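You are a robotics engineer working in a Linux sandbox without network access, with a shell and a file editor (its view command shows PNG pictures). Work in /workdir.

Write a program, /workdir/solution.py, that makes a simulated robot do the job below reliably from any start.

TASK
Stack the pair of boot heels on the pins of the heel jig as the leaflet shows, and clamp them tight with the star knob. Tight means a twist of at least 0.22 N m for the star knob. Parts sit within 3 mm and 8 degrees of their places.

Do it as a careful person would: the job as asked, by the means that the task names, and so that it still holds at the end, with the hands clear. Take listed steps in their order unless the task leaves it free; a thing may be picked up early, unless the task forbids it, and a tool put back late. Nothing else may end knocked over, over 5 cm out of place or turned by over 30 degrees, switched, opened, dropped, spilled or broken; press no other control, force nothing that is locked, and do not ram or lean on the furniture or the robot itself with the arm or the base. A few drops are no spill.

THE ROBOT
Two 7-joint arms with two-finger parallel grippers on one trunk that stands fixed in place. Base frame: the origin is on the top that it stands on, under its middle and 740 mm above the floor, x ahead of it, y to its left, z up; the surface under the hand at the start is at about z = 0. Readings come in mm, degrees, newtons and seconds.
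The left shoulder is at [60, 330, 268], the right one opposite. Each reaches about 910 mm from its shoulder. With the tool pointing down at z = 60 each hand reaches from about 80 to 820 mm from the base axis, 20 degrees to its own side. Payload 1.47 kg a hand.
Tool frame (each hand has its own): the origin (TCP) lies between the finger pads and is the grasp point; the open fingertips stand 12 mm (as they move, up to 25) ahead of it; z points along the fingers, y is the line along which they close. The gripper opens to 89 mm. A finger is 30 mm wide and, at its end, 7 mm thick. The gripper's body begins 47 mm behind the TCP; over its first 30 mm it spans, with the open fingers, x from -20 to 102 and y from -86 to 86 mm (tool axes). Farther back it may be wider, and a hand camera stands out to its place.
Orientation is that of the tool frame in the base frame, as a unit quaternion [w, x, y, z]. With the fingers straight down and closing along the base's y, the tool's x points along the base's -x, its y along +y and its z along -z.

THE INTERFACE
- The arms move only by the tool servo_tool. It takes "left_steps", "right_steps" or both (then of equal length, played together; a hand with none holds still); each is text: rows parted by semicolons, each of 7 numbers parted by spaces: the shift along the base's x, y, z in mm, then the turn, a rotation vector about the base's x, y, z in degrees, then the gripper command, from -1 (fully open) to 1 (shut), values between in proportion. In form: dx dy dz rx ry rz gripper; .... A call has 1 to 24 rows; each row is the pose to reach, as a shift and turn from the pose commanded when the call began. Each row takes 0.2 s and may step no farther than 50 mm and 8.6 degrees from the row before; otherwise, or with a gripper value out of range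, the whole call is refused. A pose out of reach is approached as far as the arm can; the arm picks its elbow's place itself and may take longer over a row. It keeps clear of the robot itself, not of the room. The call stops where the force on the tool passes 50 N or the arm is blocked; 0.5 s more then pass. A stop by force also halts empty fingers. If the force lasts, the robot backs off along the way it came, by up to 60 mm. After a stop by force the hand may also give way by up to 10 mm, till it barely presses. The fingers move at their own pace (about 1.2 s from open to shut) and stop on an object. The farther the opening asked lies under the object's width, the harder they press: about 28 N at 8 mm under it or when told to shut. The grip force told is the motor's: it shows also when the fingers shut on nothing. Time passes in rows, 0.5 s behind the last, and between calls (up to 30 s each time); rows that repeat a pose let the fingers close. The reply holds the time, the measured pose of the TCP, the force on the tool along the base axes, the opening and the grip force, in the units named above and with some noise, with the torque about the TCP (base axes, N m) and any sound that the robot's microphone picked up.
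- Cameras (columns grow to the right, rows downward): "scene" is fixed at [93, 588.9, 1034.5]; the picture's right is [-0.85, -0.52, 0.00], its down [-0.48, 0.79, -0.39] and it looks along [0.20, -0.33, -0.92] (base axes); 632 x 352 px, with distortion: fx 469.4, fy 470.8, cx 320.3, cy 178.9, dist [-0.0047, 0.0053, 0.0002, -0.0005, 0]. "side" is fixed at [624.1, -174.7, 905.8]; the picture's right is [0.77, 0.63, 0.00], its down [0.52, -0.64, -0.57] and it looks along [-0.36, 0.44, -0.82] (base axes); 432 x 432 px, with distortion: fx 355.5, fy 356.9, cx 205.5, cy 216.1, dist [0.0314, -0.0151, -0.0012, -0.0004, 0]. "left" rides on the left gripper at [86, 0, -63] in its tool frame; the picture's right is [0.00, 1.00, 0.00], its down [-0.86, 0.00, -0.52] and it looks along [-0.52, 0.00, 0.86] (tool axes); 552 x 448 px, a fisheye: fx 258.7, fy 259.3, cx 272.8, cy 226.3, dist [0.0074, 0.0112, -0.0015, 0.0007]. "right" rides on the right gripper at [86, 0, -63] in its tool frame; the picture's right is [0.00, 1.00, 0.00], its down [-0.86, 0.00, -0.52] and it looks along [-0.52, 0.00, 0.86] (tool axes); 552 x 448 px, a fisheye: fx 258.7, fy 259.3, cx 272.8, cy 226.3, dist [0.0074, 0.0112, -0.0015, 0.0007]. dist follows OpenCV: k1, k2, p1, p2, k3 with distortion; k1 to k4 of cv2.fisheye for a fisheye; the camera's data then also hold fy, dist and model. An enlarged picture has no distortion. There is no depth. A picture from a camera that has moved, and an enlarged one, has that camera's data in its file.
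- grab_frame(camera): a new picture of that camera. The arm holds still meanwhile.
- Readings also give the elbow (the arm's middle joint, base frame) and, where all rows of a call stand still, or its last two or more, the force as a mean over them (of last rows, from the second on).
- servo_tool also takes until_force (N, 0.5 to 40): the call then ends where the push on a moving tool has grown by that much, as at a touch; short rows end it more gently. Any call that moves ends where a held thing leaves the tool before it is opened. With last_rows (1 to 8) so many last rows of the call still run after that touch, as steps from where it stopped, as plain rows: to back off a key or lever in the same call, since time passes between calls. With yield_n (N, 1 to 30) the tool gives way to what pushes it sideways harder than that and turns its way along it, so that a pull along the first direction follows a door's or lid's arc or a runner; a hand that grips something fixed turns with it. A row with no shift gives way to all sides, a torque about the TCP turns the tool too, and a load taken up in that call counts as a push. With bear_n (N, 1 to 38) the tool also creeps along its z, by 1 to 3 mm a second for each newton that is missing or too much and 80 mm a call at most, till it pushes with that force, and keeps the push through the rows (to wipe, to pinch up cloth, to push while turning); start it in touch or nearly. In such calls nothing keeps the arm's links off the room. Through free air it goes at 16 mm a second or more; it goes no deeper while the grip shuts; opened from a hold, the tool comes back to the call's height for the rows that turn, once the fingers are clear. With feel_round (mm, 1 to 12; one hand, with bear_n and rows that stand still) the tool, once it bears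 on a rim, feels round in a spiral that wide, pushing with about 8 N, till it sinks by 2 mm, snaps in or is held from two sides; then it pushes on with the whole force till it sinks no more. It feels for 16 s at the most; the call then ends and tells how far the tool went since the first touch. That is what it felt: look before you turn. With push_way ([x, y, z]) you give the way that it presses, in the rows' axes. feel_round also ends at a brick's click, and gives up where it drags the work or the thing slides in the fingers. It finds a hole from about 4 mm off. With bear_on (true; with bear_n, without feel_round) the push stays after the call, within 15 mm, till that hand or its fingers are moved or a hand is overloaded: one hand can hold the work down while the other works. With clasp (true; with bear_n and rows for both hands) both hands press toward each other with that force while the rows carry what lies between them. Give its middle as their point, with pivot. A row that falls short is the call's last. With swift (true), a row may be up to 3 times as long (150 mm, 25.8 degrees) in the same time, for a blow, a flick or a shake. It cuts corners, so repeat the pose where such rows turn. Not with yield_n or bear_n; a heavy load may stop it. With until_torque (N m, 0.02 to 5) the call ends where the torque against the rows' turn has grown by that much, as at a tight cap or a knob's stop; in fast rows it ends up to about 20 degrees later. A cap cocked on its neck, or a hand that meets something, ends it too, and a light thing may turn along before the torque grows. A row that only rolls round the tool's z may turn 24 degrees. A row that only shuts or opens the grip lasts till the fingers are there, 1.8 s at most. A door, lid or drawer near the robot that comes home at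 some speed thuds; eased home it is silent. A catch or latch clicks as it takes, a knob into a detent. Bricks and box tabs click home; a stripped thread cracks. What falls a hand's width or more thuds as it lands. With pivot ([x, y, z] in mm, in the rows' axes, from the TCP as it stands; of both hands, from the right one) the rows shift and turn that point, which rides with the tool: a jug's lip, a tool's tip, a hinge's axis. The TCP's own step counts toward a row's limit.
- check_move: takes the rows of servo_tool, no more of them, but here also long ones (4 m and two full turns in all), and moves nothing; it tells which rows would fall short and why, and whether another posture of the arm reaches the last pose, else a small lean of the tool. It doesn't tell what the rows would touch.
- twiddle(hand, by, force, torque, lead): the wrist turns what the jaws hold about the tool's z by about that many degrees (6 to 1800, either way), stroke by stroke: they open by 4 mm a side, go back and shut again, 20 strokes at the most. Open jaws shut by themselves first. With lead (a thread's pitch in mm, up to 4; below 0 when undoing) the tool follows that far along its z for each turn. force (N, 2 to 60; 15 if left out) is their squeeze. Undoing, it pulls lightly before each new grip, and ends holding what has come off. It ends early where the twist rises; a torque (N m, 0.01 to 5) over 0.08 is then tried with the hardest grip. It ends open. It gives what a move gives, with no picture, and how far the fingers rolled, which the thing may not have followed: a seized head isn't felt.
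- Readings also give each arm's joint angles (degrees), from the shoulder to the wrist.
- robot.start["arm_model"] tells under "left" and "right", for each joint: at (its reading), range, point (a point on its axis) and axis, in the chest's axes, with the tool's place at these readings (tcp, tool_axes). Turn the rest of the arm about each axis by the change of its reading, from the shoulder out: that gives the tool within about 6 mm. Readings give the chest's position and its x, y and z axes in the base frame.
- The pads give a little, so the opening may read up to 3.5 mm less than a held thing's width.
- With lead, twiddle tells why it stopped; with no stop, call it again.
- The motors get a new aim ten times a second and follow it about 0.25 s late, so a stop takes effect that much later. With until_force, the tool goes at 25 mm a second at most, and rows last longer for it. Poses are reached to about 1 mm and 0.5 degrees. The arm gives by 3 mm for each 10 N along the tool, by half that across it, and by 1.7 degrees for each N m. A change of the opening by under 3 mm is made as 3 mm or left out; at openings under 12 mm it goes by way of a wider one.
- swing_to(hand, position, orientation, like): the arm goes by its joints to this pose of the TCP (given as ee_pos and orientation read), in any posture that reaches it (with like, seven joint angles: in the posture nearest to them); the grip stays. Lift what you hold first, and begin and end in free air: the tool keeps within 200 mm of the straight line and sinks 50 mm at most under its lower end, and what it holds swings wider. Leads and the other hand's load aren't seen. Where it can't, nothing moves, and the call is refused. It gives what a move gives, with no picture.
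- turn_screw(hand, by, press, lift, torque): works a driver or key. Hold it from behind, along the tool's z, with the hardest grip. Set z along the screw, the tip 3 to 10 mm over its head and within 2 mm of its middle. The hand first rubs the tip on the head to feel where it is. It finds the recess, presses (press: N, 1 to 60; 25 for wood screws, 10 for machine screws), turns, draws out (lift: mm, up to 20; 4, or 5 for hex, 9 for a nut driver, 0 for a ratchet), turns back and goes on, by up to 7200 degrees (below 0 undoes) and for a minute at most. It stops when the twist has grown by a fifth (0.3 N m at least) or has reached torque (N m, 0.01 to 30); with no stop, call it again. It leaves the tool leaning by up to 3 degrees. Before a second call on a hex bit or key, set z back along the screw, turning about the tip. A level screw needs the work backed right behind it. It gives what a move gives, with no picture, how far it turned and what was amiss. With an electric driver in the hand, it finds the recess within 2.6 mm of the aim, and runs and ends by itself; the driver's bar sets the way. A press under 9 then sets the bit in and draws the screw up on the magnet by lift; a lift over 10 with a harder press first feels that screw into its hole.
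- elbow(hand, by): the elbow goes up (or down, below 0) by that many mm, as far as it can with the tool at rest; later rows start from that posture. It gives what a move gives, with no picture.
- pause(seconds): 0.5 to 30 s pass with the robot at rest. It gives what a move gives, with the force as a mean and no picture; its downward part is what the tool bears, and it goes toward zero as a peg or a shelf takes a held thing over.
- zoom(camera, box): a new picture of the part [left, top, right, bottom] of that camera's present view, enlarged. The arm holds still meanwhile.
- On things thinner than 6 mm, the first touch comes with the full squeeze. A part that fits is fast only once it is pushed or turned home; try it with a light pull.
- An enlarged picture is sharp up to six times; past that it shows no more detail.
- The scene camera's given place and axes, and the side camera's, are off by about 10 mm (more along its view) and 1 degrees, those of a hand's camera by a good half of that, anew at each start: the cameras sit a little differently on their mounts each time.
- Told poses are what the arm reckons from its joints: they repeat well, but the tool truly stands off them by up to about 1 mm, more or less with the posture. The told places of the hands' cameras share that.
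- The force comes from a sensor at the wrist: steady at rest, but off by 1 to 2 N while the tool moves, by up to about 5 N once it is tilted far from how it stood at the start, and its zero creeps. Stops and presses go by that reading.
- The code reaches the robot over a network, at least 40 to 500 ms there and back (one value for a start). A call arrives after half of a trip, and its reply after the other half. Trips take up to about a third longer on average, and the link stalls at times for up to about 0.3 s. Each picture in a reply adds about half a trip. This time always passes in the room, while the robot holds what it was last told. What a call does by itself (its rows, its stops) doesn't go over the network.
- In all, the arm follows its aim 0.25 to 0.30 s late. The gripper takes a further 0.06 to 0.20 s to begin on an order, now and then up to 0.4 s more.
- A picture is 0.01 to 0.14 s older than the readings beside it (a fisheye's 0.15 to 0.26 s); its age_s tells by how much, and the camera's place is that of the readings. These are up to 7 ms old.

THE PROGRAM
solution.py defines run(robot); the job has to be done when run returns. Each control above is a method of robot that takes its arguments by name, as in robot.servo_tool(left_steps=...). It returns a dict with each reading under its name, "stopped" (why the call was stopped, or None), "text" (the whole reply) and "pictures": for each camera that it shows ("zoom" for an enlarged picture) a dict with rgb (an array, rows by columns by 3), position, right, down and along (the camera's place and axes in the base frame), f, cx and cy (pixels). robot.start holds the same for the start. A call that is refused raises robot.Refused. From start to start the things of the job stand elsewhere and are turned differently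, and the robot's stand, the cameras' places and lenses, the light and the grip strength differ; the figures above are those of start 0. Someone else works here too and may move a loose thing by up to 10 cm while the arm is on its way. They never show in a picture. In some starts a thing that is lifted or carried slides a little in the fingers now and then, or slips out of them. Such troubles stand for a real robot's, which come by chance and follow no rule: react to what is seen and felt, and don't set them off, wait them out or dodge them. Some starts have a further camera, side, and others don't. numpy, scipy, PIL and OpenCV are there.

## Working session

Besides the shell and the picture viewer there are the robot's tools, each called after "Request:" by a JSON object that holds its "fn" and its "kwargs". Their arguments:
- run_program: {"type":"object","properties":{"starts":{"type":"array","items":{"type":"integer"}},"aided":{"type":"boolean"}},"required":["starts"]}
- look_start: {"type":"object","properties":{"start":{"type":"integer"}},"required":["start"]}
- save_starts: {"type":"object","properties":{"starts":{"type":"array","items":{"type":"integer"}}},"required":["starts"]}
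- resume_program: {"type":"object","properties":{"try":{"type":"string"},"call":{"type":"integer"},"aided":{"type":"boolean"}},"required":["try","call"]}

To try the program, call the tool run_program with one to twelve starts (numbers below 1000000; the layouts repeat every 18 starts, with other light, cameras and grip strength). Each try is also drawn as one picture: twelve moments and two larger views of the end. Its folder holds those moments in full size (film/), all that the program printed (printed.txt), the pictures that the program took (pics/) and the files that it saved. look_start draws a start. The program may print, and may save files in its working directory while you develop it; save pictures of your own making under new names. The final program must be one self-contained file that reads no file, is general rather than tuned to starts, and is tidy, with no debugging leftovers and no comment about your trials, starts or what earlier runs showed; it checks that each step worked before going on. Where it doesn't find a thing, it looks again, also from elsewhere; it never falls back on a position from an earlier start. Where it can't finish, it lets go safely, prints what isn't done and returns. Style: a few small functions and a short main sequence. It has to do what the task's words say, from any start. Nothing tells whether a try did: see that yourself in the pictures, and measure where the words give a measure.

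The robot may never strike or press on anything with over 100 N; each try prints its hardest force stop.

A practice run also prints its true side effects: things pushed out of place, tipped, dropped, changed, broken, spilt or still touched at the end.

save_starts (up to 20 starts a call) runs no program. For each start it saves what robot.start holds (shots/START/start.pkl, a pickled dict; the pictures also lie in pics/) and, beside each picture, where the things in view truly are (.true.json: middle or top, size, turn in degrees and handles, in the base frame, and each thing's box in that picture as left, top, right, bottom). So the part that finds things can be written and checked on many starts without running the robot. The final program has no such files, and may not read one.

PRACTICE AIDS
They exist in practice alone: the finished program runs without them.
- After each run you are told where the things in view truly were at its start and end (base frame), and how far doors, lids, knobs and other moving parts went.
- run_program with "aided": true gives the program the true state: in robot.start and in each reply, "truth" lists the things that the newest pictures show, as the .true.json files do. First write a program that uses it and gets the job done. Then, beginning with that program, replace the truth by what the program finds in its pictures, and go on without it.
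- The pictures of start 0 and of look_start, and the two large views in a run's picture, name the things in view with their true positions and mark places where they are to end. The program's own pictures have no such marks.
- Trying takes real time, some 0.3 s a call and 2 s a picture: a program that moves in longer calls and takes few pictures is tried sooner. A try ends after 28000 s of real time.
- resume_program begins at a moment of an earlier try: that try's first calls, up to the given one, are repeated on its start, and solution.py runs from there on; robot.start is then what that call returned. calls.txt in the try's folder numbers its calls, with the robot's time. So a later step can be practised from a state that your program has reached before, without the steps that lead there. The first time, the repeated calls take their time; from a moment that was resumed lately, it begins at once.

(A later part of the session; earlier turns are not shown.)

Request:
{"fn": "run_program", "kwargs": {"starts": [72,73,74,75,76,77,78,79,80,81,82,83]}}

```text
start 72: the program ran to its end; ended at 835 s after 419 calls; force stops 0; side effects: none; picture: runs/038_start72/film.png
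truly, at the start (base frame, mm): rubber top piece middle [264.0, 489.0, 25.0], turned -75.0 degrees; rubber top piece middle [166.0, -65.0, 25.0], turned -96.0 degrees; dark leather lift middle [206.0, 373.0, 24.0], turned -69.0 degrees; dark leather lift middle [181.0, 26.0, 24.0], turned -99.0 degrees; pale leather lift middle [176.0, 460.0, 24.0], turned -72.0 degrees; pale leather lift middle [257.0, -80.0, 24.0], turned -99.0 degrees; fibre seat lift middle [292.0, 402.0, 24.0], turned -72.0 degrees; fibre seat lift middle [271.0, 11.0, 24.0], turned -102.0 degrees; press plate middle [428.0, 125.0, 18.0], turned -120.0 degrees; brass spacer middle [487.0, -87.0, 5.0], turned 70.0 degrees; star knob middle [423.0, 280.0, 14.0], turned -68.0 degrees; wooden block middle [428.0, 125.0, 7.0], turned -120.0 degrees; heel leaflet middle [620.0, 245.0, 133.0], turned -91.0 degrees; die spring middle [421.0, -202.0, 31.0], turned 90.0 degrees; hook punch middle [315.0, -202.0, 31.0], turned 90.0 degrees; nylon collar middle [365.0, -202.0, 14.0], turned 90.0 degrees
truly, at the end (base frame, mm): rubber top piece middle [319.0, 233.0, 16.0], turned -90.0 degrees; rubber top piece middle [319.0, 147.0, 15.0], turned -90.0 degrees; dark leather lift middle [319.0, 233.0, 22.0], turned -90.0 degrees; dark leather lift middle [319.0, 147.0, 22.0], turned -90.0 degrees; pale leather lift middle [319.0, 233.0, 28.0], turned -90.0 degrees; pale leather lift middle [318.0, 147.0, 28.0], turned -90.0 degrees; fibre seat lift middle [318.0, 233.0, 34.0], turned -90.0 degrees; fibre seat lift middle [318.0, 147.0, 34.0], turned -90.0 degrees; press plate middle [318.0, 191.0, 41.0], turned -90.0 degrees; brass spacer middle [318.0, 190.0, 50.0], turned -51.0 degrees; star knob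 middle [318.0, 190.0, 68.0], turned 177.0 degrees
Both heels are stacked and clamped tight.

start 73: the program ran to its end; ended at 758 s after 412 calls; force stops 0; side effects: none; picture: runs/038_start73/film.png
truly, at the start (base frame, mm): rubber top piece middle [272.0, 580.0, 25.0], turned -105.0 degrees; rubber top piece middle [251.0, 19.0, 25.0], turned -79.0 degrees; dark leather lift middle [162.0, 509.0, 24.0], turned -99.0 degrees; dark leather lift middle [238.0, 110.0, 24.0], turned -82.0 degrees; pale leather lift middle [181.0, 599.0, 24.0], turned -102.0 degrees; pale leather lift middle [342.0, 32.0, 24.0], turned -82.0 degrees; fibre seat lift middle [252.0, 490.0, 24.0], turned -102.0 degrees; fibre seat lift middle [328.0, 123.0, 24.0], turned -85.0 degrees; press plate middle [394.0, 430.0, 18.0], turned -69.0 degrees; brass spacer middle [224.0, 394.0, 5.0], turned 86.0 degrees; star knob middle [547.0, 51.0, 14.0], turned 177.0 degrees; hook punch middle [315.0, -102.0, 31.0], turned 90.0 degrees; lift board middle [289.0, 71.0, 11.0], turned -82.0 degrees; eyelet die middle [261.0, -102.0, 22.0], turned 90.0 degrees; eyelet punch middle [315.0, -146.0, 31.0], turned 90.0 degrees; die spring middle [421.0, -102.0, 31.0], turned 90.0 degrees
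truly, at the end (base frame, mm): rubber top piece middle [319.0, 333.0, 16.0], turned -90.0 degrees; rubber top piece middle [319.0, 247.0, 15.0], turned -90.0 degrees; dark leather lift middle [319.0, 333.0, 22.0], turned -90.0 degrees; dark leather lift middle [319.0, 247.0, 22.0], turned -91.0 degrees; pale leather lift middle [318.0, 333.0, 28.0], turned -90.0 degrees; pale leather lift middle [318.0, 247.0, 28.0], turned -91.0 degrees; fibre seat lift middle [318.0, 333.0, 34.0], turned -90.0 degrees; fibre seat lift middle [318.0, 247.0, 34.0], turned -91.0 degrees; press plate middle [317.0, 289.0, 41.0], turned -89.0 degrees; brass spacer middle [317.0, 290.0, 50.0], turned 51.0 degrees; star knob middle [318.0, 290.0, 68.0], turned -18.0 degrees
Both heels are stacked and clamped tight.

start 74: the program ran to its end; ended at 687 s after 373 calls; force stops 0; side effects: none; picture: runs/038_start74/film.png
truly, at the start (base frame, mm): rubber top piece middle [263.0, 203.0, 25.0], turned -102.0 degrees; rubber top piece middle [260.0, -331.0, 25.0], turned -82.0 degrees; dark leather lift middle [157.0, 127.0, 24.0], turned -96.0 degrees; dark leather lift middle [252.0, -239.0, 24.0], turned -85.0 degrees; pale leather lift middle [171.0, 218.0, 24.0], turned -99.0 degrees; pale leather lift middle [351.0, -322.0, 24.0], turned -85.0 degrees; fibre seat lift middle [248.0, 113.0, 24.0], turned -99.0 degrees; fibre seat lift middle [343.0, -231.0, 24.0], turned -88.0 degrees; press plate middle [381.0, 13.0, 18.0], turned -68.0 degrees; brass spacer middle [116.0, -107.0, 5.0], turned -159.0 degrees; star knob middle [136.0, -26.0, 14.0], turned -125.0 degrees; heel leaflet middle [574.0, -60.0, 133.0], turned -88.0 degrees; wooden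 block middle [381.0, 13.0, 7.0], turned -68.0 degrees; lift board middle [209.0, 165.0, 11.0], turned -99.0 degrees
truly, at the end (base frame, mm): rubber top piece middle [269.0, -17.0, 16.0], turned -90.0 degrees; rubber top piece middle [269.0, -103.0, 15.0], turned -90.0 degrees; dark leather lift middle [269.0, -17.0, 22.0], turned -90.0 degrees; dark leather lift middle [269.0, -103.0, 22.0], turned -90.0 degrees; pale leather lift middle [268.0, -17.0, 28.0], turned -90.0 degrees; pale leather lift middle [268.0, -103.0, 28.0], turned -91.0 degrees; fibre seat lift middle [268.0, -17.0, 34.0], turned -90.0 degrees; fibre seat lift middle [268.0, -103.0, 34.0], turned -91.0 degrees; press plate middle [268.0, -60.0, 41.0], turned -90.0 degrees; brass spacer middle [268.0, -60.0, 50.0], turned -178.0 degrees; star knob middle [268.0, -60.0, 68.0], turned -128.0 degrees
Both heels are stacked and clamped tight.

start 75: the program ran to its end; ended at 695 s after 408 calls; force stops 0; side effects: none; picture: runs/038_start75/film.png
truly, at the start (base frame, mm): rubber top piece middle [340.0, 322.0, 25.0], turned -71.0 degrees; rubber top piece middle [196.0, -300.0, 25.0], turned -89.0 degrees; dark leather lift middle [289.0, 203.0, 24.0], turned -65.0 degrees; dark leather lift middle [200.0, -208.0, 24.0], turned -92.0 degrees; pale leather lift middle [254.0, 288.0, 24.0], turned -68.0 degrees; pale leather lift middle [288.0, -304.0, 24.0], turned -92.0 degrees; fibre seat lift middle [374.0, 236.0, 24.0], turned -68.0 degrees; fibre seat lift middle [291.0, -212.0, 24.0], turned -95.0 degrees; press plate middle [421.0, 41.0, 18.0], turned -86.0 degrees; brass spacer middle [434.0, -108.0, 5.0], turned 105.0 degrees; star knob middle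 [386.0, -171.0, 14.0], turned 179.0 degrees; heel leaflet middle [581.0, 39.0, 133.0], turned -88.0 degrees; wooden block middle [421.0, 41.0, 7.0], turned -86.0 degrees; lift board middle [314.0, 262.0, 11.0], turned -68.0 degrees
truly, at the end (base frame, mm): rubber top piece middle [319.0, 33.0, 15.0], turned -91.0 degrees; rubber top piece middle [319.0, -53.0, 16.0], turned -90.0 degrees; dark leather lift middle [319.0, 33.0, 22.0], turned -91.0 degrees; dark leather lift middle [319.0, -53.0, 22.0], turned -90.0 degrees; pale leather lift middle [318.0, 33.0, 28.0], turned -90.0 degrees; pale leather lift middle [318.0, -53.0, 28.0], turned -90.0 degrees; fibre seat lift middle [318.0, 33.0, 34.0], turned -90.0 degrees; fibre seat lift middle [318.0, -53.0, 34.0], turned -90.0 degrees; press plate middle [319.0, -9.0, 41.0], turned -90.0 degrees; brass spacer middle [318.0, -10.0, 50.0], turned 15.0 degrees; star knob middle [318.0, -10.0, 69.0], turned -72.0 degrees
Both heels are stacked and clamped tight.

start 76: the program ran to its end; ended at 666 s after 391 calls; force stops 0; side effects: none; picture: runs/038_start76/film.png
truly, at the start (base frame, mm): rubber top piece middle [326.0, 260.0, 25.0], turned -101.0 degrees; rubber top piece middle [256.0, -321.0, 25.0], turned -96.0 degrees; dark leather lift middle [221.0, 182.0, 24.0], turned -95.0 degrees; dark leather lift middle [269.0, -230.0, 24.0], turned -99.0 degrees; pale leather lift middle [234.0, 273.0, 24.0], turned -98.0 degrees; pale leather lift middle [346.0, -335.0, 24.0], turned -99.0 degrees; fibre seat lift middle [312.0, 169.0, 24.0], turned -98.0 degrees; fibre seat lift middle [360.0, -244.0, 24.0], turned -102.0 degrees; press plate middle [387.0, -35.0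, 18.0], turned -88.0 degrees; brass spacer middle [164.0, -178.0, 5.0], turned -57.0 degrees; star knob middle [117.0, 58.0, 14.0], turned 27.0 degrees; heel leaflet middle [549.0, -103.0, 133.0], turned -90.0 degrees; lift board middle [273.0, 221.0, 11.0], turned -98.0 degrees; wooden block middle [387.0, -35.0, 7.0], turned -88.0 degrees
truly, at the end (base frame, mm): rubber top piece middle [269.0, -17.0, 16.0], turned -90.0 degrees; rubber top piece middle [269.0, -103.0, 15.0], turned -90.0 degrees; dark leather lift middle [269.0, -17.0, 22.0], turned -90.0 degrees; dark leather lift middle [269.0, -103.0, 22.0], turned -90.0 degrees; pale leather lift middle [268.0, -17.0, 28.0], turned -90.0 degrees; pale leather lift middle [268.0, -103.0, 28.0], turned -90.0 degrees; fibre seat lift middle [268.0, -17.0, 34.0], turned -90.0 degrees; fibre seat lift middle [268.0, -103.0, 34.0], turned -90.0 degrees; press plate middle [268.0, -60.0, 41.0], turned -90.0 degrees; brass spacer middle [269.0, -60.0, 50.0], turned -45.0 degrees; star knob middle [268.0, -60.0, 68.0], turned -68.0 degrees
Both heels are stacked and clamped tight.

start 77: the program ran to its end; ended at 682 s after 399 calls; force stops 0; side effects: none; picture: runs/038_start77/film.png
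truly, at the start (base frame, mm): rubber top piece middle [303.0, 349.0, 25.0], turned -90.0 degrees; rubber top piece middle [173.0, -207.0, 25.0], turned -82.0 degrees; dark leather lift middle [217.0, 252.0, 24.0], turned -84.0 degrees; dark leather lift middle [164.0, -116.0, 24.0], turned -85.0 degrees; pale leather lift middle [211.0, 344.0, 24.0], turned -87.0 degrees; pale leather lift middle [264.0, -200.0, 24.0], turned -85.0 degrees; fibre seat lift middle [308.0, 258.0, 24.0], turned -87.0 degrees; fibre seat lift middle [256.0, -108.0, 24.0], turned -88.0 degrees; press plate middle [427.0, 119.0, 18.0], turned -112.0 degrees; brass spacer middle [507.0, -156.0, 5.0], turned -145.0 degrees; star knob middle [357.0, -56.0, 14.0], turned 123.0 degrees; heel leaflet middle [619.0, 105.0, 133.0], turned -91.0 degrees; wooden block middle [427.0, 119.0, 7.0], turned -112.0 degrees; die spring middle [421.0, -302.0, 31.0], turned 90.0 degrees; lift board middle [214.0, -158.0, 11.0], turned -85.0 degrees; hook punch middle [315.0, -302.0, 31.0], turned 90.0 degrees
truly, at the end (base frame, mm): rubber top piece middle [319.0, 133.0, 16.0], turned -90.0 degrees; rubber top piece middle [319.0, 47.0, 15.0], turned -90.0 degrees; dark leather lift middle [319.0, 133.0, 22.0], turned -90.0 degrees; dark leather lift middle [319.0, 47.0, 22.0], turned -90.0 degrees; pale leather lift middle [318.0, 133.0, 28.0], turned -89.0 degrees; pale leather lift middle [318.0, 47.0, 28.0], turned -90.0 degrees; fibre seat lift middle [318.0, 133.0, 34.0], turned -89.0 degrees; fibre seat lift middle [318.0, 47.0, 34.0], turned -90.0 degrees; press plate middle [317.0, 90.0, 41.0], turned -90.0 degrees; brass spacer middle [318.0, 91.0, 50.0], turned 85.0 degrees; star knob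 middle [318.0, 90.0, 68.0], turned 52.0 degrees
Both heels are stacked and clamped tight.

start 78: the program ran to its end; ended at 739 s after 381 calls; force stops 0; side effects: none; picture: runs/038_start78/film.png
truly, at the start (base frame, mm): rubber top piece middle [241.0, 232.0, 25.0], turned -89.0 degrees; rubber top piece middle [191.0, -315.0, 25.0], turned -102.0 degrees; dark leather lift middle [156.0, 134.0, 24.0], turned -83.0 degrees; dark leather lift middle [214.0, -226.0, 24.0], turned -105.0 degrees; pale leather lift middle [149.0, 226.0, 24.0], turned -86.0 degrees; pale leather lift middle [280.0, -338.0, 24.0], turned -105.0 degrees; fibre seat lift middle [247.0, 141.0, 24.0], turned -86.0 degrees; fibre seat lift middle [303.0, -249.0, 24.0], turned -108.0 degrees; press plate middle [370.0, 2.0, 18.0], turned -64.0 degrees; brass spacer middle [418.0, -119.0, 5.0], turned -42.0 degrees; star knob middle [407.0, -199.0, 14.0], turned 15.0 degrees; heel leaflet middle [569.0, -97.0, 133.0], turned -91.0 degrees; lift board middle [198.0, 183.0, 11.0], turned -86.0 degrees; wooden block middle [370.0, 2.0, 7.0], turned -64.0 degrees; lift board middle [247.0, -282.0, 11.0], turned -105.0 degrees
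truly, at the end (base frame, mm): rubber top piece middle [269.0, -17.0, 16.0], turned -90.0 degrees; rubber top piece middle [269.0, -103.0, 15.0], turned -90.0 degrees; dark leather lift middle [269.0, -17.0, 22.0], turned -90.0 degrees; dark leather lift middle [269.0, -103.0, 22.0], turned -89.0 degrees; pale leather lift middle [269.0, -17.0, 28.0], turned -90.0 degrees; pale leather lift middle [269.0, -103.0, 28.0], turned -90.0 degrees; fibre seat lift middle [268.0, -17.0, 34.0], turned -90.0 degrees; fibre seat lift middle [268.0, -103.0, 34.0], turned -90.0 degrees; press plate middle [269.0, -60.0, 41.0], turned -90.0 degrees; brass spacer middle [269.0, -60.0, 50.0], turned -168.0 degrees; star knob middle [268.0, -60.0, 68.0], turned -129.0 degrees
Both heels are stacked and clamped tight.

start 79: the program ran to its end; ended at 735 s after 414 calls; force stops 0; side effects: none; picture: runs/038_start79/film.png
truly, at the start (base frame, mm): rubber top piece middle [274.0, 412.0, 25.0], turned -80.0 degrees; rubber top piece middle [351.0, -188.0, 25.0], turned -63.0 degrees; dark leather lift middle [205.0, 301.0, 24.0], turned -74.0 degrees; dark leather lift middle [313.0, -104.0, 24.0], turned -66.0 degrees; pale leather lift middle [184.0, 390.0, 24.0], turned -77.0 degrees; pale leather lift middle [434.0, -150.0, 24.0], turned -66.0 degrees; fibre seat lift middle [294.0, 322.0, 24.0], turned -77.0 degrees; fibre seat lift middle [396.0, -66.0, 24.0], turned -69.0 degrees; press plate middle [430.0, 147.0, 18.0], turned -81.0 degrees; brass spacer middle [187.0, -22.0, 5.0], turned 9.0 degrees; star knob middle [443.0, 311.0, 14.0], turned -156.0 degrees; heel leaflet middle [616.0, 104.0, 133.0], turned -92.0 degrees; wooden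 block middle [430.0, 147.0, 7.0], turned -81.0 degrees; lift board middle [373.0, -127.0, 11.0], turned -66.0 degrees; lift board middle [239.0, 356.0, 11.0], turned -77.0 degrees; die spring middle [421.0, -302.0, 31.0], turned 90.0 degrees
truly, at the end (base frame, mm): rubber top piece middle [319.0, 133.0, 16.0], turned -90.0 degrees; rubber top piece middle [319.0, 47.0, 15.0], turned -90.0 degrees; dark leather lift middle [319.0, 133.0, 22.0], turned -89.0 degrees; dark leather lift middle [319.0, 47.0, 22.0], turned -90.0 degrees; pale leather lift middle [318.0, 133.0, 28.0], turned -90.0 degrees; pale leather lift middle [318.0, 47.0, 28.0], turned -90.0 degrees; fibre seat lift middle [318.0, 133.0, 34.0], turned -90.0 degrees; fibre seat lift middle [318.0, 47.0, 34.0], turned -90.0 degrees; press plate middle [317.0, 91.0, 41.0], turned -90.0 degrees; brass spacer middle [318.0, 90.0, 50.0], turned -19.0 degrees; star knob middle [318.0, 90.0, 68.0], turned -70.0 degrees
Both heels are stacked and clamped tight.

start 80: the program ran to its end; ended at 694 s after 386 calls; force stops 0; side effects: none; picture: runs/038_start80/film.png
truly, at the start (base frame, mm): rubber top piece middle [307.0, 219.0, 25.0], turned -95.0 degrees; rubber top piece middle [227.0, -329.0, 25.0], turned -87.0 degrees; dark leather lift middle [212.0, 131.0, 24.0], turned -89.0 degrees; dark leather lift middle [226.0, -237.0, 24.0], turned -90.0 degrees; pale leather lift middle [215.0, 223.0, 24.0], turned -92.0 degrees; pale leather lift middle [319.0, -329.0, 24.0], turned -90.0 degrees; fibre seat lift middle [303.0, 127.0, 24.0], turned -92.0 degrees; fibre seat lift middle [318.0, -237.0, 24.0], turned -93.0 degrees; press plate middle [406.0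, -27.0, 18.0], turned -93.0 degrees; brass spacer middle [401.0, -263.0, 5.0], turned 143.0 degrees; star knob middle [142.0, 11.0, 14.0], turned 29.0 degrees; heel leaflet middle [582.0, -60.0, 133.0], turned -90.0 degrees; wooden block middle [406.0, -27.0, 7.0], turned -93.0 degrees; lift board middle [259.0, 175.0, 11.0], turned -92.0 degrees
truly, at the end (base frame, mm): rubber top piece middle [269.0, -17.0, 16.0], turned -90.0 degrees; rubber top piece middle [269.0, -103.0, 15.0], turned -90.0 degrees; dark leather lift middle [269.0, -17.0, 22.0], turned -90.0 degrees; dark leather lift middle [269.0, -103.0, 22.0], turned -90.0 degrees; pale leather lift middle [268.0, -17.0, 28.0], turned -91.0 degrees; pale leather lift middle [269.0, -103.0, 28.0], turned -90.0 degrees; fibre seat lift middle [268.0, -17.0, 34.0], turned -90.0 degrees; fibre seat lift middle [268.0, -103.0, 34.0], turned -90.0 degrees; press plate middle [268.0, -59.0, 41.0], turned -90.0 degrees; brass spacer middle [268.0, -60.0, 50.0], turned 46.0 degrees; star knob middle [268.0, -60.0, 68.0], turned -8.0 degrees
Both heels are stacked and clamped tight.

start 81: the program ran to its end; ended at 767 s after 426 calls; force stops 0; side effects: none; picture: runs/038_start81/film.png
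truly, at the start (base frame, mm): rubber top piece middle [411.0, 314.0, 25.0], turned -93.0 degrees; rubber top piece middle [232.0, -262.0, 25.0], turned -98.0 degrees; dark leather lift middle [319.0, 222.0, 24.0], turned -87.0 degrees; dark leather lift middle [250.0, -171.0, 24.0], turned -101.0 degrees; pale leather lift middle [319.0, 314.0, 24.0], turned -90.0 degrees; pale leather lift middle [322.0, -279.0, 24.0], turned -101.0 degrees; fibre seat lift middle [410.0, 222.0, 24.0], turned -90.0 degrees; fibre seat lift middle [339.0, -189.0, 24.0], turned -104.0 degrees; press plate middle [416.0, 82.0, 18.0], turned -85.0 degrees; brass spacer middle [90.0, 181.0, 5.0], turned 82.0 degrees; star knob middle [455.0, -52.0, 14.0], turned 68.0 degrees; heel leaflet middle [612.0, -63.0, 133.0], turned -93.0 degrees; wooden block middle [416.0, 82.0, 7.0], turned -85.0 degrees; lift board middle [364.0, 268.0, 11.0], turned -90.0 degrees; lift board middle [285.0, -225.0, 11.0], turned -101.0 degrees
truly, at the end (base frame, mm): rubber top piece middle [319.0, 33.0, 16.0], turned -90.0 degrees; rubber top piece middle [319.0, -53.0, 15.0], turned -90.0 degrees; dark leather lift middle [319.0, 33.0, 22.0], turned -90.0 degrees; dark leather lift middle [319.0, -53.0, 22.0], turned -90.0 degrees; pale leather lift middle [318.0, 33.0, 28.0], turned -90.0 degrees; pale leather lift middle [318.0, -53.0, 28.0], turned -89.0 degrees; fibre seat lift middle [318.0, 33.0, 34.0], turned -90.0 degrees; fibre seat lift middle [318.0, -53.0, 34.0], turned -90.0 degrees; press plate middle [318.0, -10.0, 41.0], turned -90.0 degrees; brass spacer middle [318.0, -11.0, 50.0], turned -165.0 degrees; star knob middle [318.0, -10.0, 68.0], turned -11.0 degrees
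Looking again: the star knob is not where it was seen.
Both heels are stacked and clamped tight.

start 82: the program ran to its end; ended at 768 s after 415 calls; force stops 0; side effects: none; picture: runs/038_start82/film.png
truly, at the start (base frame, mm): rubber top piece middle [312.0, 330.0, 25.0], turned -68.0 degrees; rubber top piece middle [350.0, -296.0, 25.0], turned -74.0 degrees; dark leather lift middle [268.0, 208.0, 24.0], turned -62.0 degrees; dark leather lift middle [329.0, -206.0, 24.0], turned -77.0 degrees; pale leather lift middle [229.0, 291.0, 24.0], turned -65.0 degrees; pale leather lift middle [439.0, -275.0, 24.0], turned -77.0 degrees; fibre seat lift middle [351.0, 247.0, 24.0], turned -65.0 degrees; fibre seat lift middle [418.0, -185.0, 24.0], turned -80.0 degrees; press plate middle [436.0, 33.0, 18.0], turned -92.0 degrees; brass spacer middle [496.0, -56.0, 5.0], turned 159.0 degrees; star knob middle [91.0, -201.0, 14.0], turned -58.0 degrees; heel leaflet middle [626.0, -20.0, 133.0], turned -90.0 degrees; wooden block middle [436.0, 33.0, 7.0], turned -92.0 degrees; lift board middle [290.0, 269.0, 11.0], turned -65.0 degrees; lift board middle [383.0, -241.0, 11.0], turned -77.0 degrees
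truly, at the end (base frame, mm): rubber top piece middle [319.0, 33.0, 16.0], turned -90.0 degrees; rubber top piece middle [318.0, -53.0, 15.0], turned -90.0 degrees; dark leather lift middle [319.0, 33.0, 22.0], turned -90.0 degrees; dark leather lift middle [319.0, -53.0, 22.0], turned -91.0 degrees; pale leather lift middle [318.0, 33.0, 28.0], turned -88.0 degrees; pale leather lift middle [318.0, -53.0, 28.0], turned -91.0 degrees; fibre seat lift middle [318.0, 32.0, 34.0], turned -90.0 degrees; fibre seat lift middle [318.0, -53.0, 34.0], turned -91.0 degrees; press plate middle [318.0, -10.0, 41.0], turned -90.0 degrees; brass spacer middle [318.0, -10.0, 50.0], turned 44.0 degrees; star knob middle [318.0, -10.0, 68.0], turned -139.0 degrees
Both heels are stacked and clamped tight.

start 83: the program ran to its end; ended at 822 s after 428 calls; force stops 0; side effects: none; picture: runs/038_start83/film.png
truly, at the start (base frame, mm): rubber top piece middle [460.0, 394.0, 25.0], turned -99.0 degrees; rubber top piece middle [163.0, -102.0, 25.0], turned -116.0 degrees; dark leather lift middle [359.0, 311.0, 24.0], turned -93.0 degrees; dark leather lift middle [208.0, -22.0, 24.0], turned -119.0 degrees; pale leather lift middle [368.0, 403.0, 24.0], turned -96.0 degrees; pale leather lift middle [243.0, -147.0, 24.0], turned -119.0 degrees; fibre seat lift middle [450.0, 302.0, 24.0], turned -96.0 degrees; fibre seat lift middle [288.0, -67.0, 24.0], turned -122.0 degrees; press plate middle [437.0, 154.0, 18.0], turned -96.0 degrees; brass spacer middle [126.0, 201.0, 5.0], turned -66.0 degrees; star knob middle [466.0, -26.0, 14.0], turned -96.0 degrees; heel leaflet middle [632.0, 90.0, 133.0], turned -90.0 degrees; wooden block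 middle [437.0, 154.0, 7.0], turned -96.0 degrees; lift board middle [409.0, 353.0, 11.0], turned -96.0 degrees; lift board middle [225.0, -84.0, 11.0], turned -119.0 degrees
truly, at the end (base frame, mm): rubber top piece middle [319.0, 133.0, 16.0], turned -90.0 degrees; rubber top piece middle [319.0, 47.0, 15.0], turned -90.0 degrees; dark leather lift middle [319.0, 133.0, 22.0], turned -90.0 degrees; dark leather lift middle [319.0, 47.0, 22.0], turned -90.0 degrees; pale leather lift middle [318.0, 133.0, 28.0], turned -90.0 degrees; pale leather lift middle [319.0, 47.0, 28.0], turned -90.0 degrees; fibre seat lift middle [318.0, 133.0, 34.0], turned -90.0 degrees; fibre seat lift middle [318.0, 47.0, 34.0], turned -90.0 degrees; press plate middle [318.0, 90.0, 41.0], turned -91.0 degrees; brass spacer middle [318.0, 89.0, 50.0], turned 64.0 degrees; star knob middle [318.0, 90.0, 68.0], turned 95.0 degrees
Both heels are stacked and clamped tight.
```

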